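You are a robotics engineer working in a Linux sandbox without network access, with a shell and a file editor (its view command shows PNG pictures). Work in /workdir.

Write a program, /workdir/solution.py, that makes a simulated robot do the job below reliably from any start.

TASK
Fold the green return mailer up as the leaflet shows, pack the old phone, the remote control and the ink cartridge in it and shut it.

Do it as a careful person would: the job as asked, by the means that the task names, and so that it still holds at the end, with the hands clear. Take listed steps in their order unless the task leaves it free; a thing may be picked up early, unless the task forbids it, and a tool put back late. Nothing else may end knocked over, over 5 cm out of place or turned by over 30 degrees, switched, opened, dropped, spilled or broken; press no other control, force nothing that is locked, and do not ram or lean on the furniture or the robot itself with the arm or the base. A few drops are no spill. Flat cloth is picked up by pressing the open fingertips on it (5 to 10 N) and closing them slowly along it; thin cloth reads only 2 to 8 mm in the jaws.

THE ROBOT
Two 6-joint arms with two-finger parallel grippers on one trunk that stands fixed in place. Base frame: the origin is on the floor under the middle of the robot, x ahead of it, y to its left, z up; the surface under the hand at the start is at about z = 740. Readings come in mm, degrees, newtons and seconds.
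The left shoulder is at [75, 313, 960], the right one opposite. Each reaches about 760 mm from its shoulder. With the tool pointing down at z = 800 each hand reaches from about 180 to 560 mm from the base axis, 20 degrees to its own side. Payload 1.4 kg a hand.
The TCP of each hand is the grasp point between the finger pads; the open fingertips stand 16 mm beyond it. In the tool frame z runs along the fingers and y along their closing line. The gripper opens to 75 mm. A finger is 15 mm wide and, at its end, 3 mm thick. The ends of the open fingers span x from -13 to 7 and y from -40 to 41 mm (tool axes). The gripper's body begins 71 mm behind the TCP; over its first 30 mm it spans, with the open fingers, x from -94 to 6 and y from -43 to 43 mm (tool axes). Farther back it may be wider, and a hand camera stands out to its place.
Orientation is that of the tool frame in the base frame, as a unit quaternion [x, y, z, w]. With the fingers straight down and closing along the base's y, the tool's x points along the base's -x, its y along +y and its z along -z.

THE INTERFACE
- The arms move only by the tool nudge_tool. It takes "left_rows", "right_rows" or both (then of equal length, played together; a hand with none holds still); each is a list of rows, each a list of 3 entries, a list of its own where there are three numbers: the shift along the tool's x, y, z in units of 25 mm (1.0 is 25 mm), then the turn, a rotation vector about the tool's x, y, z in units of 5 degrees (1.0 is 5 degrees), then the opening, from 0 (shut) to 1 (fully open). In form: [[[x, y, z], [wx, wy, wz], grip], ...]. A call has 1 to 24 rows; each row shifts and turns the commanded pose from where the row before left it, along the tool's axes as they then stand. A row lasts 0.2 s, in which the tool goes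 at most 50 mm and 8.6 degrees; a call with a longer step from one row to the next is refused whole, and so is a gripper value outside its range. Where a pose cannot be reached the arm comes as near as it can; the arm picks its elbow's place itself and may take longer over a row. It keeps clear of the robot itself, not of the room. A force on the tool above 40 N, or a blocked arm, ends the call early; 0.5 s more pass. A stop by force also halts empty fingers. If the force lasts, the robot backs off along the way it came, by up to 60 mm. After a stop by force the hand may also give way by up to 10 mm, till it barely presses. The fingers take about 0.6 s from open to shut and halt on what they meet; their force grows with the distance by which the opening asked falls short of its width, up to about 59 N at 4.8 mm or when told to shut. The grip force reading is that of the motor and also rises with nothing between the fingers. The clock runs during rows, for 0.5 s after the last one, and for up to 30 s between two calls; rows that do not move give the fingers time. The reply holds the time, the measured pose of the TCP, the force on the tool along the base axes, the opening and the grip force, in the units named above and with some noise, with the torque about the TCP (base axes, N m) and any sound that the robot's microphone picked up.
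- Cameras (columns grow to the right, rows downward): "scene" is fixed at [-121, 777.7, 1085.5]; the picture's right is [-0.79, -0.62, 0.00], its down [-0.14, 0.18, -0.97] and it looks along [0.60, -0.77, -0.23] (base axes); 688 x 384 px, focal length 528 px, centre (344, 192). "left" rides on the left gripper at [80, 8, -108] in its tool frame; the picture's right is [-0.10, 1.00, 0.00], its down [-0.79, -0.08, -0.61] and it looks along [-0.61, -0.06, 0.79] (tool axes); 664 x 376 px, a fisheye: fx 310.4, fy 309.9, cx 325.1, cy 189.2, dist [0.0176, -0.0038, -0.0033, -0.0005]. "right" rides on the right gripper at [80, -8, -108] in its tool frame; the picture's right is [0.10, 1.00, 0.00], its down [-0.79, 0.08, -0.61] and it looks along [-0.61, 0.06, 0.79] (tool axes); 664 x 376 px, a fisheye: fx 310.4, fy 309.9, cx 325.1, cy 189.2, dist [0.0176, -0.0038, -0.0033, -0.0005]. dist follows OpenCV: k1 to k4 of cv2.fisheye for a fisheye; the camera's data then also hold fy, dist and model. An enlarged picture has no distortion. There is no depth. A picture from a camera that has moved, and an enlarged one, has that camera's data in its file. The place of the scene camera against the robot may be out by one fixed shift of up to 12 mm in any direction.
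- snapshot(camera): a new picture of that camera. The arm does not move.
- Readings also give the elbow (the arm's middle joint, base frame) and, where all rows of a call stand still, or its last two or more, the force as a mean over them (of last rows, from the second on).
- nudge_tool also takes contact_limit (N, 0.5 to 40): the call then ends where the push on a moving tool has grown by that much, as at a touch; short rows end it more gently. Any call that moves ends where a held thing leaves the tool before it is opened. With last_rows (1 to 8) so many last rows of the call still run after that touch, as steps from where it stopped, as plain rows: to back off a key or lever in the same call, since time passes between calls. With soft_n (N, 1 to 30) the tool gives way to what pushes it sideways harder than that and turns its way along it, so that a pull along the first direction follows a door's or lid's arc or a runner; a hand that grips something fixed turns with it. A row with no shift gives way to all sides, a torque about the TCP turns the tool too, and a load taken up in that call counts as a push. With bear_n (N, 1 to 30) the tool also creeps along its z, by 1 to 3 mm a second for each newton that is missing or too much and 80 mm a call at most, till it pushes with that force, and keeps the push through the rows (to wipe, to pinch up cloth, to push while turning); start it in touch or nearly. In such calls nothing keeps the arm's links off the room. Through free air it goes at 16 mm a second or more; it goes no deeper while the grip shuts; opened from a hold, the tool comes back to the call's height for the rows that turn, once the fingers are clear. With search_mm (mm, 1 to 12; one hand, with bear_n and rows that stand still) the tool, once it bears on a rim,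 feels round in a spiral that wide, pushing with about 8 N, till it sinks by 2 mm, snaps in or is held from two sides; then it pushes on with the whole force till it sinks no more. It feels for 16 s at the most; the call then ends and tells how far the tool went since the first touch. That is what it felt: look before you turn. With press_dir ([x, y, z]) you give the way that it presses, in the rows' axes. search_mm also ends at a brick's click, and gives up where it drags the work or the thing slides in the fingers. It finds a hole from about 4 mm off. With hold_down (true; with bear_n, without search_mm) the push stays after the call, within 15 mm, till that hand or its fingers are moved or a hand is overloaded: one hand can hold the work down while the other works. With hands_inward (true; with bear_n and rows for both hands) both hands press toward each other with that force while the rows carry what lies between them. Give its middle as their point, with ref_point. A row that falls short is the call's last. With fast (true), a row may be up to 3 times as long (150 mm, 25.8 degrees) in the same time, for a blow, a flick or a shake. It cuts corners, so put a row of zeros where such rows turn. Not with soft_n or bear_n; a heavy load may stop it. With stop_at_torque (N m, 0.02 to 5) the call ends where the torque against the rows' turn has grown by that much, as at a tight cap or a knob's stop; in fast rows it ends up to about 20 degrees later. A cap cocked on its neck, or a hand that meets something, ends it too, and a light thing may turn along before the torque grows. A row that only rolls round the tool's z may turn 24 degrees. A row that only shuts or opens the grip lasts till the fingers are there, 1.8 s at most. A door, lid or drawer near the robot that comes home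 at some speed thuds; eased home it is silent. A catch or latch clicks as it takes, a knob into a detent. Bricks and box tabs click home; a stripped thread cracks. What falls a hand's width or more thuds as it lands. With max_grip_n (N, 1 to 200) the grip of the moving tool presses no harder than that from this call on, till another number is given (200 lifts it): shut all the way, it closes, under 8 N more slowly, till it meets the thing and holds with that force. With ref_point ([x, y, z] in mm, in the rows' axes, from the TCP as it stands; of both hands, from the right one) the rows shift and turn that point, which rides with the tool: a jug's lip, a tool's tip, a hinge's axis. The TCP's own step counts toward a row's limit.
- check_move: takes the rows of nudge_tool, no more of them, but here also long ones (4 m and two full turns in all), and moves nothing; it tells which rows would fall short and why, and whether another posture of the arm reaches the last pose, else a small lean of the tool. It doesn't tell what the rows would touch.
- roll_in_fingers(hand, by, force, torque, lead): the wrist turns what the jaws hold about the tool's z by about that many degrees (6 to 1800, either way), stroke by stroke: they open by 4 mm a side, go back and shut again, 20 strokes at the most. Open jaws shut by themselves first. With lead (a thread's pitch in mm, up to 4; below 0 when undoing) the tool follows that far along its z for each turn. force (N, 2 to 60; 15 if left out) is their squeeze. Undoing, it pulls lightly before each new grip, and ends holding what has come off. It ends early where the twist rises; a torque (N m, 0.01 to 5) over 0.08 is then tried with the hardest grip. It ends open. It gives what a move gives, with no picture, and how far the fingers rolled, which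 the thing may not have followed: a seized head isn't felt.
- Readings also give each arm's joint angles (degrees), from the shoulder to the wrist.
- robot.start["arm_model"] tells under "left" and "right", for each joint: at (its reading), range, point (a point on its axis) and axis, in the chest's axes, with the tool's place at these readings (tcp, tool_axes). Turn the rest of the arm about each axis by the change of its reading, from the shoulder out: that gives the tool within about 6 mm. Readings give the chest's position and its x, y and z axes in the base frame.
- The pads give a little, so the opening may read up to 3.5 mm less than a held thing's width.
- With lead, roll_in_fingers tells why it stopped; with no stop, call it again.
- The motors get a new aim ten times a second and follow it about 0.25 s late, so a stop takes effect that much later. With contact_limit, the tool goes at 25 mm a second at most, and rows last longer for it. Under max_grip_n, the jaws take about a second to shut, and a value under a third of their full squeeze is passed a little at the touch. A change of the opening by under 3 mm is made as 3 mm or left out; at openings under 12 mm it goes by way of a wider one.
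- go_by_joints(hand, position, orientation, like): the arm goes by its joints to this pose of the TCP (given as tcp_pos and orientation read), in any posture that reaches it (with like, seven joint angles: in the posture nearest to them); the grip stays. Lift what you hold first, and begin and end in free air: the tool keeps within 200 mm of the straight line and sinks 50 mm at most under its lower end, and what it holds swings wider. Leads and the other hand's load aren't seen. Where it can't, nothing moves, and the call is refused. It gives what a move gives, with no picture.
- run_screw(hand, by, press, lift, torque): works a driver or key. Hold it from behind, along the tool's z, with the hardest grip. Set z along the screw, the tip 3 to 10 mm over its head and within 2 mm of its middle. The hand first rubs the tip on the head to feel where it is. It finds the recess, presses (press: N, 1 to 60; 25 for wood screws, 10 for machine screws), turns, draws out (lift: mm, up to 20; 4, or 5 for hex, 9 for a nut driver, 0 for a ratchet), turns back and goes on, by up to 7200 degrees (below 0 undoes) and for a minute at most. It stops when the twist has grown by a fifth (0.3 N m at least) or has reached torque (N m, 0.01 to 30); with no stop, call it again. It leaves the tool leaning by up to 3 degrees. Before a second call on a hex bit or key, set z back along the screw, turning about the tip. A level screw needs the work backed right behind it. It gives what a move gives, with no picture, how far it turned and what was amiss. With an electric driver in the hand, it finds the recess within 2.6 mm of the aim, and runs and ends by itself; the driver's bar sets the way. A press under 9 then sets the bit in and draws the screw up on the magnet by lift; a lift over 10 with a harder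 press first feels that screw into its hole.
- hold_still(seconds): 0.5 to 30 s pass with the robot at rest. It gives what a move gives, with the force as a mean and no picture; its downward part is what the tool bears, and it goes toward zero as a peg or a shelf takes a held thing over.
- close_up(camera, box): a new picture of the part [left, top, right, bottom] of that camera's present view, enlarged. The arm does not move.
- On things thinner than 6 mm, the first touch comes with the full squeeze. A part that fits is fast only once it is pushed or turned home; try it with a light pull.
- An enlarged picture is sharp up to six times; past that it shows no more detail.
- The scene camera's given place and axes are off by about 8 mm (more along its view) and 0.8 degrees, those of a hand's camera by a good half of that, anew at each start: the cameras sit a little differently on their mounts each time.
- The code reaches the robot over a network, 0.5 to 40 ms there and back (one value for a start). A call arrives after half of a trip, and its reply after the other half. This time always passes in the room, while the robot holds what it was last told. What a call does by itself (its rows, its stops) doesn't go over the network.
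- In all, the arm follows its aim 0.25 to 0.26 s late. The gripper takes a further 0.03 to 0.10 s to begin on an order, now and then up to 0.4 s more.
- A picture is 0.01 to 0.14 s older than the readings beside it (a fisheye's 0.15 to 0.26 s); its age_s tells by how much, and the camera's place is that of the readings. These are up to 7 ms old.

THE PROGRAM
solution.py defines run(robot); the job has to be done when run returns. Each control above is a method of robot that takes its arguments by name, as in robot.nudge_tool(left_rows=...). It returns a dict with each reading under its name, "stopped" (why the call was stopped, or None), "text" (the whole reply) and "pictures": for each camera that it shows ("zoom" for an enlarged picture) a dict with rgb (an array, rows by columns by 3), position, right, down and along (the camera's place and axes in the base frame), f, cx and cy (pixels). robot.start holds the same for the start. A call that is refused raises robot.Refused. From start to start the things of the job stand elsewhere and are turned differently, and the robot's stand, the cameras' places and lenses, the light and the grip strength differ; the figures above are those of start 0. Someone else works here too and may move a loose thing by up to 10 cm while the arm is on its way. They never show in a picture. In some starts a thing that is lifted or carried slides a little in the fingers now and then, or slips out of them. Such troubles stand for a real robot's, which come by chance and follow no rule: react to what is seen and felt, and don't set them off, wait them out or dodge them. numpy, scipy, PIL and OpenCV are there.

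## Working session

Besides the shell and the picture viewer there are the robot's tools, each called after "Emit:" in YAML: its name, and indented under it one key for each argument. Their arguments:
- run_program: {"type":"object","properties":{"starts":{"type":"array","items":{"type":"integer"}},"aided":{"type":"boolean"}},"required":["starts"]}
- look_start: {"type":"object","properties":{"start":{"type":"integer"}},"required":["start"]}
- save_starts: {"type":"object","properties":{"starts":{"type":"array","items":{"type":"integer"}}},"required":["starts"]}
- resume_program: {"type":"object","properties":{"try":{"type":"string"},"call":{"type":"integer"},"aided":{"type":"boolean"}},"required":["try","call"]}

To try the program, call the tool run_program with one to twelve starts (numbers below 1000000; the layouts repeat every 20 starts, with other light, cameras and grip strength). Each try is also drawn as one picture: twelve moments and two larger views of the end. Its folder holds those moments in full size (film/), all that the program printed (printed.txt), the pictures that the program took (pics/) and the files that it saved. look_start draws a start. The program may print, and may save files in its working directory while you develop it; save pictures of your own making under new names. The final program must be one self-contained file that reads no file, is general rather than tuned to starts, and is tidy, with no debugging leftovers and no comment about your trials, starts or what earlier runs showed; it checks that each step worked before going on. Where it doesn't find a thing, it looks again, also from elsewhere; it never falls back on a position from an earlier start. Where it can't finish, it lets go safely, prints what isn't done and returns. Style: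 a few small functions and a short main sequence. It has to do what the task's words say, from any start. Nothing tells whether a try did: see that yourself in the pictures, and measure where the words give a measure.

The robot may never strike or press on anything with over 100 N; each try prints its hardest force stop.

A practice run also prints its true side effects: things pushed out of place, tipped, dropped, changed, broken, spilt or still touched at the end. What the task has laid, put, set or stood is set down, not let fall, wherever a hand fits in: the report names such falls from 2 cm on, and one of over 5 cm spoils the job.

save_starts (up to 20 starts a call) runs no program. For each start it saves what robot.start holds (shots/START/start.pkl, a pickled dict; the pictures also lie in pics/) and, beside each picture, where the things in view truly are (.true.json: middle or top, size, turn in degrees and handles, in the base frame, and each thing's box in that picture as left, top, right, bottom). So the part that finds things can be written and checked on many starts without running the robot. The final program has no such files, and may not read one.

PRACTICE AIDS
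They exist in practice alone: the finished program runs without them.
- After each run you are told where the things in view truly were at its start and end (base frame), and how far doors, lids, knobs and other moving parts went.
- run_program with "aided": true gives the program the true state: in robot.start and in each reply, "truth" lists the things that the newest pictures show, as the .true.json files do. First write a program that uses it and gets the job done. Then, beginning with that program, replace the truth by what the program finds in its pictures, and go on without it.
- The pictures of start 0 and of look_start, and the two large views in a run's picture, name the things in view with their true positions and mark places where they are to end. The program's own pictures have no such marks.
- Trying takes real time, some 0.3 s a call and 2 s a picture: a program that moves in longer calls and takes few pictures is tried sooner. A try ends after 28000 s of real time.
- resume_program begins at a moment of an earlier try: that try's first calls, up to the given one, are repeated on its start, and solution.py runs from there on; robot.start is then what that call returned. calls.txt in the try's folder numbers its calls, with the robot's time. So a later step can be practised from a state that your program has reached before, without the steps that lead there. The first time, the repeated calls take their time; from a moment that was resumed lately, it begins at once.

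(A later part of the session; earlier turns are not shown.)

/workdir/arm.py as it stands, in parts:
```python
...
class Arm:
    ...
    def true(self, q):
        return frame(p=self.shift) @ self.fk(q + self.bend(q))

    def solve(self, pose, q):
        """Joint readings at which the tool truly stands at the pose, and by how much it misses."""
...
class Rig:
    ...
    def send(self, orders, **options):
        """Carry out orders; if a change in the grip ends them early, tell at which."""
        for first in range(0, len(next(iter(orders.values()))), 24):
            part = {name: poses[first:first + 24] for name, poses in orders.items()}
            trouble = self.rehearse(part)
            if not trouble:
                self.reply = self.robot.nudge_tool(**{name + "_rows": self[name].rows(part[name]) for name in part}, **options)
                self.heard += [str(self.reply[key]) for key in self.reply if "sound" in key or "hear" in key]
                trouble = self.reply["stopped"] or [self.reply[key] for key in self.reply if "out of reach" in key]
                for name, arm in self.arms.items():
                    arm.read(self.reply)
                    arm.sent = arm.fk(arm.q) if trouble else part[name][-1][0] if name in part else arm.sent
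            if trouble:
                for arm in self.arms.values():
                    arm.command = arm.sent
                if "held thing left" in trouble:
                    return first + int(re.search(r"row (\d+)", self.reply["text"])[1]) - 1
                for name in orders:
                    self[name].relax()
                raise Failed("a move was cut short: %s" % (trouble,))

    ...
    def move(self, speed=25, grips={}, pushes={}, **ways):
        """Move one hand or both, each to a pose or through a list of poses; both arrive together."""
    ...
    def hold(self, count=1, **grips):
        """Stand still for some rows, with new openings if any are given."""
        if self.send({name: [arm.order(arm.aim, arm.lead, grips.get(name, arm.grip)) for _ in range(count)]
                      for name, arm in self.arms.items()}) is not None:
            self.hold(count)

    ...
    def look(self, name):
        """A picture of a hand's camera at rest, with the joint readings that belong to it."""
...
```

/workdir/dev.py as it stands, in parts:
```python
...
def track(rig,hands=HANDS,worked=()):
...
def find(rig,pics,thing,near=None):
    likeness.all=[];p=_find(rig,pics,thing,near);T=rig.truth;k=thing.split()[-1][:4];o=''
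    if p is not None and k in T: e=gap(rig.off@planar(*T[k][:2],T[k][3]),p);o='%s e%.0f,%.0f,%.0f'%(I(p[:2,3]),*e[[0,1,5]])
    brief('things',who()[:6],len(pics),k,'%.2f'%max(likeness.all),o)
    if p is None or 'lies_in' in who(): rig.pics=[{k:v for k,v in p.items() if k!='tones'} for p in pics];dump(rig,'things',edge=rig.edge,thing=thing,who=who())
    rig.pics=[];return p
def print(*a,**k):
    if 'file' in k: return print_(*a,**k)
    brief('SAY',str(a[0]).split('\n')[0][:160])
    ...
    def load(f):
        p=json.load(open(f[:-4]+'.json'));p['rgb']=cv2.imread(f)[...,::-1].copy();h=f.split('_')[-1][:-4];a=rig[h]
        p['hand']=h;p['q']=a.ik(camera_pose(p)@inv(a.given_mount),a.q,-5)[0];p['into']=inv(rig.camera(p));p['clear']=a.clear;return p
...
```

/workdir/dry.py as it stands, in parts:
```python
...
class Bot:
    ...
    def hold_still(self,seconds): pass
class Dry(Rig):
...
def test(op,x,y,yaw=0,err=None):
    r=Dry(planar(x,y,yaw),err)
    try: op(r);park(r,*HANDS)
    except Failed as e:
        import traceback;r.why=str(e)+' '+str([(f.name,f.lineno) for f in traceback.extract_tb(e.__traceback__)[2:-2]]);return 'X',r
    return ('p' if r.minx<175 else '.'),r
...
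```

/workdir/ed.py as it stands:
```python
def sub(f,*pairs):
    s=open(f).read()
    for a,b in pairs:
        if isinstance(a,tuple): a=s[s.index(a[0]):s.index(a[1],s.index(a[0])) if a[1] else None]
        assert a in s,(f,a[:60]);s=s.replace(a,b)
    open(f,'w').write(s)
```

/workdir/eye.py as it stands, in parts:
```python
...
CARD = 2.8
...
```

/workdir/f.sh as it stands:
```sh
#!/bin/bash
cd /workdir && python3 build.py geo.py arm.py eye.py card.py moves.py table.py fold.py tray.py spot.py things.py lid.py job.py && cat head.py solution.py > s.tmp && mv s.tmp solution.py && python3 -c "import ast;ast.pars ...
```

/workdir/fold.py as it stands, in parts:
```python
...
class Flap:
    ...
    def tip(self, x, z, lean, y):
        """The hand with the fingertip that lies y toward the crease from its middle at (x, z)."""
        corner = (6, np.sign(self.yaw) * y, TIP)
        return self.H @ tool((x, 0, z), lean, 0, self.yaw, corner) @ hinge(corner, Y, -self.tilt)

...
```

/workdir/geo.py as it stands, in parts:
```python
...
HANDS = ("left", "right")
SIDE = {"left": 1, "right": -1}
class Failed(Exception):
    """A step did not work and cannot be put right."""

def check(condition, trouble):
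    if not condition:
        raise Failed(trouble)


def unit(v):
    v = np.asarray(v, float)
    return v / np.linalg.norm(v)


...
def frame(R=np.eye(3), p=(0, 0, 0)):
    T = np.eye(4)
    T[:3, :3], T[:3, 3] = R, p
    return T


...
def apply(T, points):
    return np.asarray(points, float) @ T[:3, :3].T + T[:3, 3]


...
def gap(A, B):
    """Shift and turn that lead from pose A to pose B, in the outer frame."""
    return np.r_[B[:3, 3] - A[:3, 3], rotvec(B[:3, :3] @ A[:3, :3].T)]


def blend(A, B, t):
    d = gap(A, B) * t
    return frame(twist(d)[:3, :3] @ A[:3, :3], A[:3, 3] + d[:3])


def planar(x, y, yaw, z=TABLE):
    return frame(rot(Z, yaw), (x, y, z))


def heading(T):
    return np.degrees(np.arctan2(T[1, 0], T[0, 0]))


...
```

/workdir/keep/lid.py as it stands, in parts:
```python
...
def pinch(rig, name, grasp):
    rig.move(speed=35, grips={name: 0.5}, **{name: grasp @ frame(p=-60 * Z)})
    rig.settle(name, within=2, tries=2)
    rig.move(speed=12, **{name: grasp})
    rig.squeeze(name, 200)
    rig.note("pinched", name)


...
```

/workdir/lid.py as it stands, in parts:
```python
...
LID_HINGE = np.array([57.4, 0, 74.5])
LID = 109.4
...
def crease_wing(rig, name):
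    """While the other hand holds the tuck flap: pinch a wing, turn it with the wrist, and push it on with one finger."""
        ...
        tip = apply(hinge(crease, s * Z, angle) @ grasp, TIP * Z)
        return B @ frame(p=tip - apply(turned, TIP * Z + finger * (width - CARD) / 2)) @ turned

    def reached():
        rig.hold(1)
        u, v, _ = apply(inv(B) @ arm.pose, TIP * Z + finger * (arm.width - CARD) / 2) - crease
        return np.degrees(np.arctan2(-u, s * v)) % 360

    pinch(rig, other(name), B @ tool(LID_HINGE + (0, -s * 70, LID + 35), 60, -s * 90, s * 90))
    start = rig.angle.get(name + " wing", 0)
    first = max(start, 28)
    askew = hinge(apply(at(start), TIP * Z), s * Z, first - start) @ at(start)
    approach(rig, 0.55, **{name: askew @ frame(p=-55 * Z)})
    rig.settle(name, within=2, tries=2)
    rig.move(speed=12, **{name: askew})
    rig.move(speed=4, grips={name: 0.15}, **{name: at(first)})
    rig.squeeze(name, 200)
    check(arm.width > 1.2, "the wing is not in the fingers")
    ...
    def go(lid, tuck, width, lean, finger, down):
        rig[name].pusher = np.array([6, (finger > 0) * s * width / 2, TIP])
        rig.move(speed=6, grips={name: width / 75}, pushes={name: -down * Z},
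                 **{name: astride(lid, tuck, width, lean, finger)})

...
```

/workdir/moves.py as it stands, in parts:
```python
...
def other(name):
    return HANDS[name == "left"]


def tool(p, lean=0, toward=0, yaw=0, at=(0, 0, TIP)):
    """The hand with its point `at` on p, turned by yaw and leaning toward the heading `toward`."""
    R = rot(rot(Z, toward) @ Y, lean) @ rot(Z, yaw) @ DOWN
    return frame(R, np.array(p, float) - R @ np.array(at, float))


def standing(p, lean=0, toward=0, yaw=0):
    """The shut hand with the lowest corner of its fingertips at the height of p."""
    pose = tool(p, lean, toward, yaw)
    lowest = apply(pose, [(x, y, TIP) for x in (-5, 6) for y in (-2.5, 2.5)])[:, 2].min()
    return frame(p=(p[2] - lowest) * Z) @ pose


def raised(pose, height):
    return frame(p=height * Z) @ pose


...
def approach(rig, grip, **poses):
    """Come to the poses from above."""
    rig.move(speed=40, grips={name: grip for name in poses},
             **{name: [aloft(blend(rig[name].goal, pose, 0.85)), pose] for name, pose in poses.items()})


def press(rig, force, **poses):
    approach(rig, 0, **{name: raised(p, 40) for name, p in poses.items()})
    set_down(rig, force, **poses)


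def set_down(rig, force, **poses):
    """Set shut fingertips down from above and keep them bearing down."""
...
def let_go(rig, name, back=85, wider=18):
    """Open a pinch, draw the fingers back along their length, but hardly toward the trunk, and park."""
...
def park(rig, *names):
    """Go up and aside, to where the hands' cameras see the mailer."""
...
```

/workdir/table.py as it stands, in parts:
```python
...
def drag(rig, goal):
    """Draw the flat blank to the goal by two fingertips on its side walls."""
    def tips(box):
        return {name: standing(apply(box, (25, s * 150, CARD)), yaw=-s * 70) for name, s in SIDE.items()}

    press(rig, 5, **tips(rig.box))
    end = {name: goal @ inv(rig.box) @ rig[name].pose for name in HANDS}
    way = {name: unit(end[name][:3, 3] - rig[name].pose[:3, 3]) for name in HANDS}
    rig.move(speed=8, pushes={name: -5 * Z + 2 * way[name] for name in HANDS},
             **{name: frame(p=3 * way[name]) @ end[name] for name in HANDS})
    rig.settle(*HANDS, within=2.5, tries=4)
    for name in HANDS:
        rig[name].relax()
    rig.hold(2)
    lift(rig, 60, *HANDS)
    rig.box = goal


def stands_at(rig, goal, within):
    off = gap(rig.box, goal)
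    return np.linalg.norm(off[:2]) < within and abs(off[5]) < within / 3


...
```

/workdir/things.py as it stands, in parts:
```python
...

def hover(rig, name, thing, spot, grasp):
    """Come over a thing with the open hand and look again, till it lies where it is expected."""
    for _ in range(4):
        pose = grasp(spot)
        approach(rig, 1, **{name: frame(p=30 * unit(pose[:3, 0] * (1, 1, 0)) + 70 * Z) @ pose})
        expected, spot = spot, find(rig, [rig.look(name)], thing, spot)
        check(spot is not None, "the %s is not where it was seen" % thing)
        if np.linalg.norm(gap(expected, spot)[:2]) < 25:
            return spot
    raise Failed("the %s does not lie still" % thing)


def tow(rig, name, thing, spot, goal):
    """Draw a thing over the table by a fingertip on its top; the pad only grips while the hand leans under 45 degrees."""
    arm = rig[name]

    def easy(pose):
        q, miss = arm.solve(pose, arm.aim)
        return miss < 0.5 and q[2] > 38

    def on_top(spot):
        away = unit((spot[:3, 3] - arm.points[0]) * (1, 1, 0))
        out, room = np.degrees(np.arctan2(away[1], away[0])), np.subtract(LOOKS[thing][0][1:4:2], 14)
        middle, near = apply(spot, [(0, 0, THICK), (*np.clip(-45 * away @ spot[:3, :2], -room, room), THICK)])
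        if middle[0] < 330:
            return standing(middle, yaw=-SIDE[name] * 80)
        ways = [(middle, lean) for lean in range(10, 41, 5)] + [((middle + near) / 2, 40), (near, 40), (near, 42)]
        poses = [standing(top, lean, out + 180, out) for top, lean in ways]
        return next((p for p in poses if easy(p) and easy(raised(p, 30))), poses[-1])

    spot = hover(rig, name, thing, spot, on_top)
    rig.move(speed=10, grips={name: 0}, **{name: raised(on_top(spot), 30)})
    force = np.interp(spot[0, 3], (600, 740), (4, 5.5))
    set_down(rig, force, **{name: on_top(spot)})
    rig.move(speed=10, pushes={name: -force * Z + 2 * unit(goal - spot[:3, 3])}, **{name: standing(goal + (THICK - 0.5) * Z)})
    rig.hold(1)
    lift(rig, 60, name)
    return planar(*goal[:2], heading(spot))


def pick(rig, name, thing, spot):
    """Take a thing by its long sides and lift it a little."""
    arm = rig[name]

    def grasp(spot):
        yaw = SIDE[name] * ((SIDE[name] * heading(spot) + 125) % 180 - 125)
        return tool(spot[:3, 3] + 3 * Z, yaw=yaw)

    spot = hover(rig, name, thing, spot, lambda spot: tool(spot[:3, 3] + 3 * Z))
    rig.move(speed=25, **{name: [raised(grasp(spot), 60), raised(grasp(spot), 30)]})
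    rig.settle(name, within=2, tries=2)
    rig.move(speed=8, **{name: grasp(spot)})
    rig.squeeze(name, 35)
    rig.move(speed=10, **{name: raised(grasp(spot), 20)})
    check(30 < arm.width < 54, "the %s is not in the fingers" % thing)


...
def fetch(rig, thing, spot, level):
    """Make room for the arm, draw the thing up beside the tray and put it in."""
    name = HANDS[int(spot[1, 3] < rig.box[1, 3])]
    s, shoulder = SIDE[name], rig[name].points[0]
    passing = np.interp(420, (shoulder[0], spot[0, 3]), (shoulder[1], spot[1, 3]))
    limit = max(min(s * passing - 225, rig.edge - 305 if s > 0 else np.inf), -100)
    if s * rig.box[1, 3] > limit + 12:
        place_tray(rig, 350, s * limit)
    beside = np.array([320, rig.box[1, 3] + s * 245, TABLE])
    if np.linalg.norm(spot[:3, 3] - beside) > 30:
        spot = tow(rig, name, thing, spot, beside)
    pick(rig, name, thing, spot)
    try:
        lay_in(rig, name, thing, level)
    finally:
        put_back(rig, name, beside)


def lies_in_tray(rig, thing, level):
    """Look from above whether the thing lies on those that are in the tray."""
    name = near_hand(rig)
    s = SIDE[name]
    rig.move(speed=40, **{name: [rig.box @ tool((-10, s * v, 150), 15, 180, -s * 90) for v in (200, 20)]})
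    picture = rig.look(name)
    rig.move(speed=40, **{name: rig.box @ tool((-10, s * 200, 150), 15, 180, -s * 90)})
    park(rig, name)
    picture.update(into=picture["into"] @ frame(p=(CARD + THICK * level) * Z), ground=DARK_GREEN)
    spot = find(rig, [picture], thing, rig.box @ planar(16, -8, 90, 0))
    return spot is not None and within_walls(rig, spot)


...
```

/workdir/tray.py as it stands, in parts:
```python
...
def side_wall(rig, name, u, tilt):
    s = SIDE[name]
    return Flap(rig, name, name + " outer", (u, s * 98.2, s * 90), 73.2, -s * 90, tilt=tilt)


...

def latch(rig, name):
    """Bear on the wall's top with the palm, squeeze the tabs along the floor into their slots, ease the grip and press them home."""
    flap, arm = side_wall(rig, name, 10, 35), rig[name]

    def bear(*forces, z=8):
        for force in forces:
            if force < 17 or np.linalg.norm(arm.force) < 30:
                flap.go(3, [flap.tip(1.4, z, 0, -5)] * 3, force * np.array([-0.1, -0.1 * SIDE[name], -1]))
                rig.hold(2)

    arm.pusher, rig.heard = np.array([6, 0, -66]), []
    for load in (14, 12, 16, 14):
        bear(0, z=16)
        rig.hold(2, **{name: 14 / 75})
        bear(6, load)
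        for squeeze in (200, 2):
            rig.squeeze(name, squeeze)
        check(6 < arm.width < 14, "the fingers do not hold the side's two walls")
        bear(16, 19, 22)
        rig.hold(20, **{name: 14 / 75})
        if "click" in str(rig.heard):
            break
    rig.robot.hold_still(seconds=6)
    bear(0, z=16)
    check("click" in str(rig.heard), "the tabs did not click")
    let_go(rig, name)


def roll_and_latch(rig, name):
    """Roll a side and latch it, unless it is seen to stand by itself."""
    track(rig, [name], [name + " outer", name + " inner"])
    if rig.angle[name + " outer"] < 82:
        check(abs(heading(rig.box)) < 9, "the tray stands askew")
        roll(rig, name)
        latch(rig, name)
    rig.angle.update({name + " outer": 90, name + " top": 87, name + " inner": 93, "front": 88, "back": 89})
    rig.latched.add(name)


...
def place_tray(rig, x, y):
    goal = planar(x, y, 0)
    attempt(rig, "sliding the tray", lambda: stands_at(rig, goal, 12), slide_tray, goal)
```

```bash
cd /workdir && grep -a '^##' runs/115_start196/log.txt | grep -a -A12 "lies_i 1" | tail -14 | cut -c1-130; sed -n 30,50p dry.py; cat > t26.py <<'E'
from dry import *
d,arms=pickle.load(open(sorted(glob.glob('runs/115_start196/ck_t2*'))[-1],'rb'))
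err={h:arms[h]['errors'] for h in HANDS};print(err['right'].round(1))
for e in (None,err):
  for y in (-105,-97,-90,-80):
    print(y,[test(lambda r:crease_wing(r,'left'),x,y,a,e) for x in (352,364,376) for a in (-4,0,4)])
E
python3 t26.py; grep -ah "set_down<tow" runs/11[05]*/log.txt runs/107*/log.txt | awk 'NR%4==0' | grep -o "o\[[^]]*\]" | awk '{printf "%s ",$3}' | tr -d ']'
```

```text
## 1210 pack [367 -66 -1] e1.9,-0.2,-0.4 q0.93 li=93/89 lbe=84/90
## things lies_i 1 cont 0.75 [384 -71] e2,-1,-1
## 1240 place_tray<make_room [362 -84 0] e1.7,0.3,0.1 q0.92 li=93/89 lbe=84/90
## SAY creasing the left wing: the right hand cannot reach [ 421. -219.  997.]
## 1243 close [362 -84 0] e1.7,0.3,0.1 q0.92 lw=1/1 li=93/89 lbe=84/90
## SAY creasing the left wing: the right hand cannot reach [ 421. -219.  997.]
## 1246 close [362 -84 0] e1.7,0.3,0.1 q0.92 lw=1/1 li=93/89 lbe=84/90
## SAY creasing the left wing: the right hand cannot reach [ 421. -219.  997.]
## 1249 close [362 -82 0] e1.7,1.3,0.1 q0.92 lw=2/1 li=93/89 lbe=84/90
## 1313 close [368 -84 0] e-0.2,-1.4,1.1 q0.92 lw=90/93 lbe=84/90
## 1381 close [376 -84 0] e1.7,-0.1,0.1 q0.92 rw=86/93 lw=86/93 lbe=84/90
## 1436 close [374 -82 -2] e2.8,-1.5,-0.9 q0.93 Lid=0/2 Tuck=64/63 rw=88/93 lw=86/93 lbe=84/90
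## 1489 close [364 -81 2] e0.8,-0.3,-0.9 q0.91 Lid=91/91 Tuck=88/88 rw=88/93 lw=86/93 lbe=84/90
## 1493 close [365 -81 2] e1.3,-0.3,-0.9 q0.91 lw=86/93 rw=88/93 Tuck=88/88 lbe=84/90
    try: op(r);park(r,*HANDS)
    except Failed as e:
        import traceback;r.why=str(e)+' '+str([(f.name,f.lineno) for f in traceback.extract_tb(e.__traceback__)[2:-2]]);return 'X',r
    return ('p' if r.minx<175 else '.'),r
def tab(name,op,xs=(325,340,355,370,385),ys=(-110,-75,-35,0,40),why=True):
    R=[[test(op,x,y) for x in xs] for y in ys]
    print(name.ljust(10),' | '.join(''.join(c for c,_ in row) for row in R),flush=True)
    if why:
        seen=set()
        for row in R:
            for c,r in row:
                if c=='X' and (k:=r.why.split('] ',1)[1]) not in seen: seen.add(k);print('     ',r.box[:2,3],r.why)
[ 1.1 -0.6 -0.6 -2.2 -1.3  1.5 -4.  -3.1  0.8  0.3  0.2  0.2 -2.  -0.9
  2.7 -0.2  0.  -0.4]
-105 [('p', <dry.Dry object at 0x7fa3c0136e40>), ('X', <dry.Dry object at 0x7fa3a6e3dd10>), ('X', <dry.Dry object at 0x7fa3a6e3e0d0>), ('p', <dry.Dry object at 0x7fa3a6e163f0>), ('X', <dry.Dry object at 0x7fa3a6e168b0>), ('X', <dry.Dry object at 0x7fa3bfd703b0>), ('p', <dry.Dry object at 0x7fa3bfd618c0>), ('X', <dry.Dry object at 0x7fa3a6e39040>), ('X', <dry.Dry object at 0x7fa3bfd43650>)]
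-97 [('p', <dry.Dry object at 0x7fa3bfd43650>), ('X', <dry.Dry object at 0x7fa3bfd4c8c0>), ('X', <dry.Dry object at 0x7fa3bfd4dd60>), ('p', <dry.Dry object at 0x7fa3a6e4f070>), ('X', <dry.Dry object at 0x7fa3a6e4f310>), ('X', <dry.Dry object at 0x7fa3a6ad8e20>), ('p', <dry.Dry object at 0x7fa3a6a9a210>), ('X', <dry.Dry object at 0x7fa3a6a9a450>), ('X', <dry.Dry object at 0x7fa3bfc24050>)]
-90 [('p', <dry.Dry object at 0x7fa3bfc24050>), ('p', <dry.Dry object at 0x7fa3bd9118b0>), ('X', <dry.Dry object at 0x7fa3a6ad3430>), ('p', <dry.Dry object at 0x7fa3a6ad32f0>), ('p', <dry.Dry object at 0x7fa3a6ad3750>), ('X', <dry.Dry object at 0x7fa3a6ad36b0>), ('p', <dry.Dry object at 0x7fa3a6ad3570>), ('X', <dry.Dry object at 0x7fa3a6ad3930>), ('X', <dry.Dry object at 0x7fa3a6ad37f0>)]
-80 [('p', <dry.Dry object at 0x7fa3bfd937f0>), ('p', <dry.Dry object at 0x7fa3a6ad3430>), ('X', <dry.Dry object at 0x7fa3a6ad34d0>), ('p', <dry.Dry object at 0x7fa3a6ad32f0>), ('p', <dry.Dry object at 0x7fa3a6ad31b0>), ('X', <dry.Dry object at 0x7fa3a6ad3250>), ('p', <dry.Dry object at 0x7fa3a6ad3890>), ('p', <dry.Dry object at 0x7fa3a6ad2fd0>), ('X', <dry.Dry object at 0x7fa3a6ad3110>)]
-105 [('p', <dry.Dry object at 0x7fa3bd9118b0>), ('X', <dry.Dry object at 0x7fa3a6ad34d0>), ('X', <dry.Dry object at 0x7fa3a6ad32f0>), ('p', <dry.Dry object at 0x7fa3a6ad3bb0>), ('X', <dry.Dry object at 0x7fa3a6ad39d0>), ('X', <dry.Dry object at 0x7fa3a6ad31b0>), ('.', <dry.Dry object at 0x7fa3a6ad3390>), ('X', <dry.Dry object at 0x7fa3a6ad3570>), ('X', <dry.Dry object at 0x7fa3a6ad3250>)]
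-97 [('p', <dry.Dry object at 0x7fa3bfd937f0>), ('X', <dry.Dry object at 0x7fa3a6ad32f0>), ('X', <dry.Dry object at 0x7fa3a6ad3bb0>), ('p', <dry.Dry object at 0x7fa3a6ad3110>), ('X', <dry.Dry object at 0x7fa3a6ad1d10>), ('X', <dry.Dry object at 0x7fa3a6ad39d0>), ('.', <dry.Dry object at 0x7fa3a6ad3070>), ('X', <dry.Dry object at 0x7fa3a6ad18b0>), ('X', <dry.Dry object at 0x7fa3a6ad31b0>)]
-90 [('p', <dry.Dry object at 0x7fa3bd9118b0>), ('p', <dry.Dry object at 0x7fa3a6ad3bb0>), ('X', <dry.Dry object at 0x7fa3a6ad3110>), ('p', <dry.Dry object at 0x7fa3a6ad1d10>), ('X', <dry.Dry object at 0x7fa3a6ad3930>), ('X', <dry.Dry object at 0x7fa3a6ad3250>), ('.', <dry.Dry object at 0x7fa3a6ad3430>), ('X', <dry.Dry object at 0x7fa3a6ad2fd0>), ('X', <dry.Dry object at 0x7fa3a6ad3570>)]
-80 [('p', <dry.Dry object at 0x7fa3bfd937f0>), ('p', <dry.Dry object at 0x7fa3a6ad3110>), ('X', <dry.Dry object at 0x7fa3a6ad1d10>), ('p', <dry.Dry object at 0x7fa3a6ad3930>), ('p', <dry.Dry object at 0x7fa3a6ad2f30>), ('X', <dry.Dry object at 0x7fa3a6ad34d0>), ('.', <dry.Dry object at 0x7fa3a6ad3a70>), ('p', <dry.Dry object at 0x7fa3a6ad3070>), ('X', <dry.Dry object at 0x7fa3a6ad31b0>)]
-2 -3 -4 -3 -1 -2 -1 0 -16 0 -1 -1 -1 -2 -1 -3 0 -1 -1 -1 -1 -4 -2 -1 -2 -3 -2 -2 1 -1 -2 1 -12 -1 -1 -1 -14 2 -1 -3 0 0 -1 0 0 0 -1 0 -1 -2 -1 -2 -3 -17 -3 0 -2 -2 0 0 0 -1 -1 -1 -2 -3 1 -1 -2 -1 0 -1 
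```

```bash
cd /workdir && cat > t26.py <<'E'
from dry import *
r=Dry(planar(364,-85,0))
for name in ('left','right'):
  s=SIDE[name];a=r[other(name)]
  print(name,a.range.tolist())
  for lean,v in ((60,70),(55,70),(50,70),(45,70),(55,55),(50,55),(60,45)):
    o=[]
    for y in (-100,-85,-35,-20):
      m=0;qq=None
      for x in (352,380):
        for yaw in (-5,5):
          g=planar(x,y,yaw)@tool(LID_HINGE+(0,-s*v,LID+35),lean,-s*90,s*90)
          for p in (g,g@frame(p=-60*Z)):
            q=a.aim
            for t in (0.3,0.6,1): q,miss=a.solve(blend(a.goal,p,t),q)
            if miss>=m: m,qq=miss,q
      o.append('%.0f'%m+(str(qq.round().astype(int).tolist()) if m>8 and y==-85 else ''))
    print(lean,v,*o)
E
python3 t26.py
```

```text
left [[-148.0, 173.0], [-88.0, 118.0], [2.0, 175.0], [-88.0, 88.0], [2.0, 178.0], [-118.0, 118.0]]
60 70 65 46[-5, 35, 66, 86, 32, -110] 0 0
55 70 49 32[-3, 33, 65, 86, 36, -104] 0 0
50 70 38 24[-1, 31, 65, 86, 40, -99] 0 0
45 70 30 20[2, 30, 63, 86, 45, -95] 0 0
55 55 31 17[-1, 31, 68, 86, 35, -101] 0 0
50 55 23 11[1, 30, 66, 86, 40, -96] 0 0
60 45 32 15[-2, 32, 70, 86, 31, -103] 0 0
right [[-148.0, 173.0], [-88.0, 118.0], [2.0, 175.0], [-88.0, 88.0], [2.0, 178.0], [-118.0, 118.0]]
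60 70 0 0 0 0
55 70 0 0 0 0
50 70 0 0 0 0
45 70 0 0 0 0
55 55 0 0 0 0
50 55 0 0 0 0
60 45 0 0 0 0
```

```bash
cd /workdir && grep -a '^##' runs/115_start191/log.txt | head -8 | cut -c1-130; cat > t27.py <<'E'
from dry import *
import json
r=Dry(planar(364,-85,0))
a=r['right'];s=1
for y in (-100,-85,-60,-45):
    m=0
    for x in (352,380):
        for yaw in (-5,5):
          g=planar(x,y,yaw)@tool(LID_HINGE+(0,-s*np.clip(105+y,15,70),LID+35),60,-s*90,s*90)
          for p in (g,g@frame(p=-60*Z)):
            q=a.aim
            for t in (0.3,0.6,1): q,miss=a.solve(blend(a.goal,p,t),q)
            m=max(m,miss)
    print(y,round(m,1))
for n in range(20):
    try: T=[x for f in glob.glob('shots/%d/**/*.true.json'%n,recursive=True) for x in (lambda d:d if isinstance(d,list) else d.get('things',[]))(json.load(open(f)))]
    except Exception as e: print(e);continue
    b=[x for x in T if x['name']=='green return mailer']
    if not b: print(n,'?');continue
    B=planar(*b[0]['centre'][:2],b[0]['yaw']+90);o=[]
    for h,s in SIDE.items():
        a=r[h];p=raised(standing(apply(B,(25,s*150,CARD)),yaw=-s*70),40);q=a.aim
        for t in (0.3,0.6,1): q,miss=a.solve(blend(a.goal,p,t),q)
        o.append('%s %.0f %s'%(p[:2,3].round().astype(int).tolist(),miss,q[2:4].round().astype(int).tolist()))
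    print(n,*o,end=' | ')
E
python3 t27.py
```

```text
## survey n8 [387 -57 -36] off [ 4.  -1.3 -0.7] max 2.7 rms 0.94 tips 0.4
## plan [348.   0.] [336. -16.] 24 edge 336
## SAY bringing the blank into place: the left hand cannot reach [495.  50. 799.]
## 54 place_blank<lay_out [387 -60 -36] e0.0,-2.5,-0.0 q0.98 
## 83 place_blank<lay_out [360 -6 -9] e-0.7,-0.5,0.7 q0.98 
## 108 place_blank<lay_out [351 -2 -2] e-0.7,-1.6,0.2 q0.98 
## survey n16 [349 0 -2] off [ 1.6 -1.  -0.3] max 5.1 rms 1.44 tips 0.6
## 278 crease_flaps [350 1 -3] e-0.0,0.5,-0.5 q0.98 F=84/83
-100 0.0
-85 0.0
-60 0.0
-45 0.0
0 [421, 179] 0 [93, 47] [427, -121] 0 [82, 52] | 1 [450, 222] 0 [89, 49] [383, -71] 0 [85, 51] | 2 [439, 114] 0 [76, 55] [317, -160] 0 [118, 37] | 3 [331, 162] 0 [115, 38] [378, -134] 0 [99, 45] | 4 [339, -33] 0 [66, 59] [466, -305] 0 [89, 49] | 5 [333, 207] 0 [120, 36] [323, -93] 0 [105, 42] | 6 [262, 149] 0 [128, 34] [408, -113] 0 [86, 50] | 7 [302, 205] 0 [128, 34] [276, -94] 0 [115, 38] | 8 [341, 95] 0 [101, 44] [309, -204] 0 [126, 34] | 9 [373, 217] 0 [111, 39] [295, -72] 0 [107, 41] | 10 [397, 105] 0 [88, 49] [309, -182] 0 [123, 35] | 11 [490, 53] 0 [15, 84] [317, -193] 0 [123, 35] | 12 [277, 157] 0 [126, 34] [271, -143] 0 [125, 34] | 13 [334, 95] 0 [103, 43] [427, -190] 0 [93, 47] | 14 [419, 46] 0 [66, 59] [322, -238] 0 [126, 34] | 15 [502, 94] 0 [36, 74] [371, -176] 0 [107, 41] | 16 [357, -6] 0 [71, 57] [439, -294] 0 [97, 45] | 17 [361, 220] 0 [115, 38] [298, -74] 0 [106, 41] | 18 [335, 182] 0 [117, 37] [247, -105] 0 [122, 35] | 19 [393, 233] 0 [107, 41] [271, -41] 0 [104, 42] | 
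```

```bash
cd /workdir && python3 - <<'E'
from ed import sub
sub('table.py',
 (('    def tips(box):','    end = {name: goal'),'''    def tip(name):
        p = apply(rig.box, (25, SIDE[name] * 150, CARD))
        x, y, _ = rig[name].points[0] - p
        return standing(p, np.interp(np.hypot(x, y), (435, 590), (0, 40)), np.degrees(np.arctan2(y, x)), -SIDE[name] * 70)

    press(rig, 5, **{name: tip(name) for name in HANDS})
'''))
sub('lid.py',('''    pinch(rig, other(name), B @ tool(LID_HINGE + (0, -s * 70, LID + 35), 60, -s * 90, s * 90))
''','''    aside = np.clip(105 + s * B[1, 3], 15, 70)
    pinch(rig, other(name), B @ tool(LID_HINGE + (0, -s * aside, LID + 35), 60, -s * 90, s * 90))
'''))
sub('tray.py',
 (('def latch(rig, name):','def roll_and_latch'),'''def latch(rig, name):
    """Bear on the wall's top with the palm, squeeze the tabs along the floor into their slots, ease the grip and press them home."""
    flap, arm = side_wall(rig, name, 10, 35), rig[name]

    def bear(*forces, z=8, lean=0):
        arm.pusher = np.array([6, 0, -66])
        for force in forces:
            if force < 17 or np.linalg.norm(arm.force) < 30:
                flap.go(3, [flap.tip(1.4 - 1.1 * lean, z, lean, -5)] * 3, force * np.array([-0.1, -0.1 * SIDE[name], -1]))
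                rig.hold(2)

    rig.heard = []
    for load in (14, 12, 16, 10, 14):
        bear(0, z=16)
        rig.hold(2, **{name: 14 / 75})
        with contextlib.suppress(CutShort):
            bear(6, load)
            for squeeze in (55, 2):
                rig.squeeze(name, squeeze)
            check(6 < arm.width < 14, "the fingers do not hold the side's two walls")
            bear(16, 19, 22)
            rig.hold(20, **{name: 14 / 75})
        if "click" in str(rig.heard):
            break
    check("click" in str(rig.heard), "the tabs did not click")
    bear(6)
    rig.hold(3, **{name: 32 / 75})
    bear(12, 16, 19, lean=-6)
    rig.robot.hold_still(seconds=6)
    bear(0, z=16)
    let_go(rig, name, wider=0)


'''))
sub('geo.py',('def check(','class CutShort(Failed):\n    """The robot stopped a move early or would not make it."""\n\n\ndef check('))
sub('arm.py',('raise Failed("a move was cut short','raise CutShort("a move was cut short'))
sub('things.py',
 (('def hover(','def tow('),'''def hover(rig, name, thing, spot, grasp):
    """Come over a thing with the open hand and look again, till it lies where it is expected."""
    first = spot
    for _ in range(3):
        pose = grasp(spot)
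        approach(rig, 1, **{name: frame(p=30 * unit(pose[:3, 0] * (1, 1, 0)) + 70 * Z) @ pose})
        expected, spot = spot, find(rig, [rig.look(name)], thing, spot)
        check(spot is not None and np.linalg.norm(gap(first, spot)[:2]) < 55, "the %s is not where it was expected" % thing)
        if np.linalg.norm(gap(expected, spot)[:2]) < 25:
            return spot
    raise Failed("the %s does not lie still" % thing)


'''),
 ('''    set_down(rig, force, **{name: on_top(spot)})
''','''    set_down(rig, force, **{name: on_top(spot)})
    check(gap(arm.goal, arm.pose)[2] > -8, "the %s is not under the finger" % thing)
'''),
 ('''    if s * rig.box[1, 3] > limit + 12:
        place_tray(rig, 350, s * limit)
''','''    y = s * min(s * np.clip(rig.box[1, 3], -110, 60), limit + 12)
    if abs(rig.box[1, 3] - y) > 0 or abs(rig.box[0, 3] - 365) > 35 or abs(heading(rig.box)) > 12:
        place_tray(rig, 350, s * min(s * y, limit))
'''),
 ('''    pick(rig, name, thing, spot)
    try:
''','''    pick(rig, name, thing, spot)
    try:
        before = rig.box
        track(rig, [other(name)])
        check(stands_at(rig, before, 24), "the tray has moved")
'''),
 ('''    rig.move(speed=40, **{name: [rig.box @ tool((-10, s * v, 150), 15, 180, -s * 90) for v in (200, 20)]})
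    picture = rig.look(name)
    rig.move(speed=40, **{name: rig.box @ tool((-10, s * 200, 150), 15, 180, -s * 90)})
    park(rig, name)
''','''    way = [rig.box @ tool((-10, s * v, 150), 15, 180, -s * 90) for v in (200, 20)]
    with contextlib.suppress(Failed):
        rig.move(speed=40, **{name: way})
        rig.move(speed=40, **{name: way[0]})
    picture = rig.look(name)
    park(rig, name)
'''))
E
grep -n "def lies_in_tray" -A16 things.py
```

```text
139:def lies_in_tray(rig, thing, level):
140-    """Look from above whether the thing lies on those that are in the tray."""
141-    name = near_hand(rig)
142-    s = SIDE[name]
143-    way = [rig.box @ tool((-10, s * v, 150), 15, 180, -s * 90) for v in (200, 20)]
144-    with contextlib.suppress(Failed):
145-        rig.move(speed=40, **{name: way})
146-        rig.move(speed=40, **{name: way[0]})
147-    picture = rig.look(name)
148-    park(rig, name)
149-    picture.update(into=picture["into"] @ frame(p=(CARD + THICK * level) * Z), ground=DARK_GREEN)
150-    spot = find(rig, [picture], thing, rig.box @ planar(16, -8, 90, 0))
151-    return spot is not None and within_walls(rig, spot)
152-
153-
154-def pack(rig):
155-    """Put the things in one by one, looking for them anew each time; one that is seen nowhere may be hidden in the tray."""
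```

```bash
cd /workdir && cat things.py
```

```text
from spot import *
# ------------------------------------------------------------------ packing

SEARCH_VIEWS = [(290, 230, 950, 0, 0), (340, 220, 940, 25, 0), (290, 230, 980, 0, 40), (340, 250, 980, 35, 20),
                (330, 210, 990, 25, -30), (330, 115, 990, 0, 0)]


def within_walls(rig, spot):
    return np.all(np.abs(apply(inv(rig.box), spot[:3, 3])[:2]) < (60, 95))


def search_table(rig, things):
    """Look from ever more places till the things are found, and give their poses."""
    spots = {}
    for x, v, z, lean, yaw in SEARCH_VIEWS:
        for name, s in SIDE.items():
            with contextlib.suppress(Failed):
                rig.move(speed=40, **{name: tool((x, rig.box[1, 3] + s * v, z), lean, 180, s * yaw)})
        pictures = [rig.look(name) for name in HANDS]
        for thing in things:
            if thing not in spots and (spot := find(rig, pictures, thing)) is not None and not within_walls(rig, spot):
                spots[thing] = spot
        if len(spots) == len(things):
            break
    park(rig, *HANDS)
    return spots


def hover(rig, name, thing, spot, grasp):
    """Come over a thing with the open hand and look again, till it lies where it is expected."""
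    first = spot
    for _ in range(3):
        pose = grasp(spot)
        approach(rig, 1, **{name: frame(p=30 * unit(pose[:3, 0] * (1, 1, 0)) + 70 * Z) @ pose})
        expected, spot = spot, find(rig, [rig.look(name)], thing, spot)
        check(spot is not None and np.linalg.norm(gap(first, spot)[:2]) < 55, "the %s is not where it was expected" % thing)
        if np.linalg.norm(gap(expected, spot)[:2]) < 25:
            return spot
    raise Failed("the %s does not lie still" % thing)


def tow(rig, name, thing, spot, goal):
    """Draw a thing over the table by a fingertip on its top; the pad only grips while the hand leans under 45 degrees."""
    arm = rig[name]

    def easy(pose):
        q, miss = arm.solve(pose, arm.aim)
        return miss < 0.5 and q[2] > 38

    def on_top(spot):
        away = unit((spot[:3, 3] - arm.points[0]) * (1, 1, 0))
        out, room = np.degrees(np.arctan2(away[1], away[0])), np.subtract(LOOKS[thing][0][1:4:2], 14)
        middle, near = apply(spot, [(0, 0, THICK), (*np.clip(-45 * away @ spot[:3, :2], -room, room), THICK)])
        if middle[0] < 330:
            return standing(middle, yaw=-SIDE[name] * 80)
        ways = [(middle, lean) for lean in range(10, 41, 5)] + [((middle + near) / 2, 40), (near, 40), (near, 42)]
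        poses = [standing(top, lean, out + 180, out) for top, lean in ways]
        return next((p for p in poses if easy(p) and easy(raised(p, 30))), poses[-1])

    spot = hover(rig, name, thing, spot, on_top)
    rig.move(speed=10, grips={name: 0}, **{name: raised(on_top(spot), 30)})
    force = np.interp(spot[0, 3], (600, 740), (4, 5.5))
    set_down(rig, force, **{name: on_top(spot)})
    check(gap(arm.goal, arm.pose)[2] > -8, "the %s is not under the finger" % thing)
    rig.move(speed=10, pushes={name: -force * Z + 2 * unit(goal - spot[:3, 3])}, **{name: standing(goal + (THICK - 0.5) * Z)})
    rig.hold(1)
    lift(rig, 60, name)
    return planar(*goal[:2], heading(spot))


def pick(rig, name, thing, spot):
    """Take a thing by its long sides and lift it a little."""
    arm = rig[name]

    def grasp(spot):
        yaw = SIDE[name] * ((SIDE[name] * heading(spot) + 125) % 180 - 125)
        return tool(spot[:3, 3] + 3 * Z, yaw=yaw)

    spot = hover(rig, name, thing, spot, lambda spot: tool(spot[:3, 3] + 3 * Z))
    rig.move(speed=25, **{name: [raised(grasp(spot), 60), raised(grasp(spot), 30)]})
    rig.settle(name, within=2, tries=2)
    rig.move(speed=8, **{name: grasp(spot)})
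    rig.squeeze(name, 35)
    rig.move(speed=10, **{name: raised(grasp(spot), 20)})
    check(30 < arm.width < 54, "the %s is not in the fingers" % thing)


def lay_in(rig, name, thing, level):
    """Carry the held thing over the side wall and set it down on those that lie in the tray."""
    s, arm, width = SIDE[name], rig[name], rig[name].width
    lean, v = 17 - 2 * level, -8

    def at(u, v, z):
        return rig.box @ tool((u, v, z), lean, 180, -s * 90)

    z = CARD + THICK * level + 3 + width / 2 * np.sin(np.radians(lean))
    for way in (at(-20, s * 235, 25), [at(-12, s * 180, 100), at(8, v, 100)]):
        rig.move(speed=20, **{name: way})
        check(abs(arm.width - width) < 5, "the %s slipped out" % thing)
        rig.carried = thing
    rig.settle(name, within=2, tries=2)
    rig.move(speed=8, **{name: at(16, v, z + 10)})
    rig.settle(name, within=1.5, tries=2)
    rig.move(speed=3, **{name: at(16, v, z - 1)})
    rig.hold(3, **{name: (width + 9) / 75})
    rig.move(speed=12, **{name: [at(16, v, z + 20), at(4, v, 110)]})
    rig.move(speed=30, **{name: at(-10, s * 200, 130)})


def put_back(rig, name, beside):
    """Set a thing that is still in the fingers down on the table."""
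    arm = rig[name]
    if arm.grip == 0 and arm.width > 30:
        rig.move(speed=15, **{name: [aloft(arm.goal), tool(beside + 150 * Z), tool(beside + 8 * Z)]})


def fetch(rig, thing, spot, level):
    """Make room for the arm, draw the thing up beside the tray and put it in."""
    name = HANDS[int(spot[1, 3] < rig.box[1, 3])]
    s, shoulder = SIDE[name], rig[name].points[0]
    passing = np.interp(420, (shoulder[0], spot[0, 3]), (shoulder[1], spot[1, 3]))
    limit = max(min(s * passing - 225, rig.edge - 305 if s > 0 else np.inf), -100)
    y = s * min(s * np.clip(rig.box[1, 3], -110, 60), limit + 12)
    if abs(rig.box[1, 3] - y) > 0 or abs(rig.box[0, 3] - 365) > 35 or abs(heading(rig.box)) > 12:
        place_tray(rig, 350, s * min(s * y, limit))
    beside = np.array([320, rig.box[1, 3] + s * 245, TABLE])
    if np.linalg.norm(spot[:3, 3] - beside) > 30:
        spot = tow(rig, name, thing, spot, beside)
    pick(rig, name, thing, spot)
    try:
        before = rig.box
        track(rig, [other(name)])
        check(stands_at(rig, before, 24), "the tray has moved")
        lay_in(rig, name, thing, level)
    finally:
        put_back(rig, name, beside)


def lies_in_tray(rig, thing, level):
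    """Look from above whether the thing lies on those that are in the tray."""
    name = near_hand(rig)
    s = SIDE[name]
    way = [rig.box @ tool((-10, s * v, 150), 15, 180, -s * 90) for v in (200, 20)]
    with contextlib.suppress(Failed):
        rig.move(speed=40, **{name: way})
        rig.move(speed=40, **{name: way[0]})
    picture = rig.look(name)
    park(rig, name)
    picture.update(into=picture["into"] @ frame(p=(CARD + THICK * level) * Z), ground=DARK_GREEN)
    spot = find(rig, [picture], thing, rig.box @ planar(16, -8, 90, 0))
    return spot is not None and within_walls(rig, spot)


def pack(rig):
    """Put the things in one by one, looking for them anew each time; one that is seen nowhere may be hidden in the tray."""
    missing = list(LOOKS)
    for _ in range(12):
        spots, level = search_table(rig, missing), len(LOOKS) - len(missing)
        check(spots, "finding the " + " and the ".join(missing))
        thing = min(spots, key=lambda thing: (spots[thing][1, 3] > rig.box[1, 3], spots[thing][0, 3]))
        rig.carried = None
        try:
            fetch(rig, thing, spots[thing], level)
        except (Failed, rig.robot.Refused) as trouble:
            print("packing the %s: %s" % (thing, trouble))
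            back_off(rig, *HANDS)
        track(rig)
        if thing == rig.carried and (lies_in_tray(rig, thing, level) or not search_table(rig, [thing])):
            missing.remove(thing)
        if not missing:
            return
    raise Failed("packing the " + " and the ".join(missing))
```

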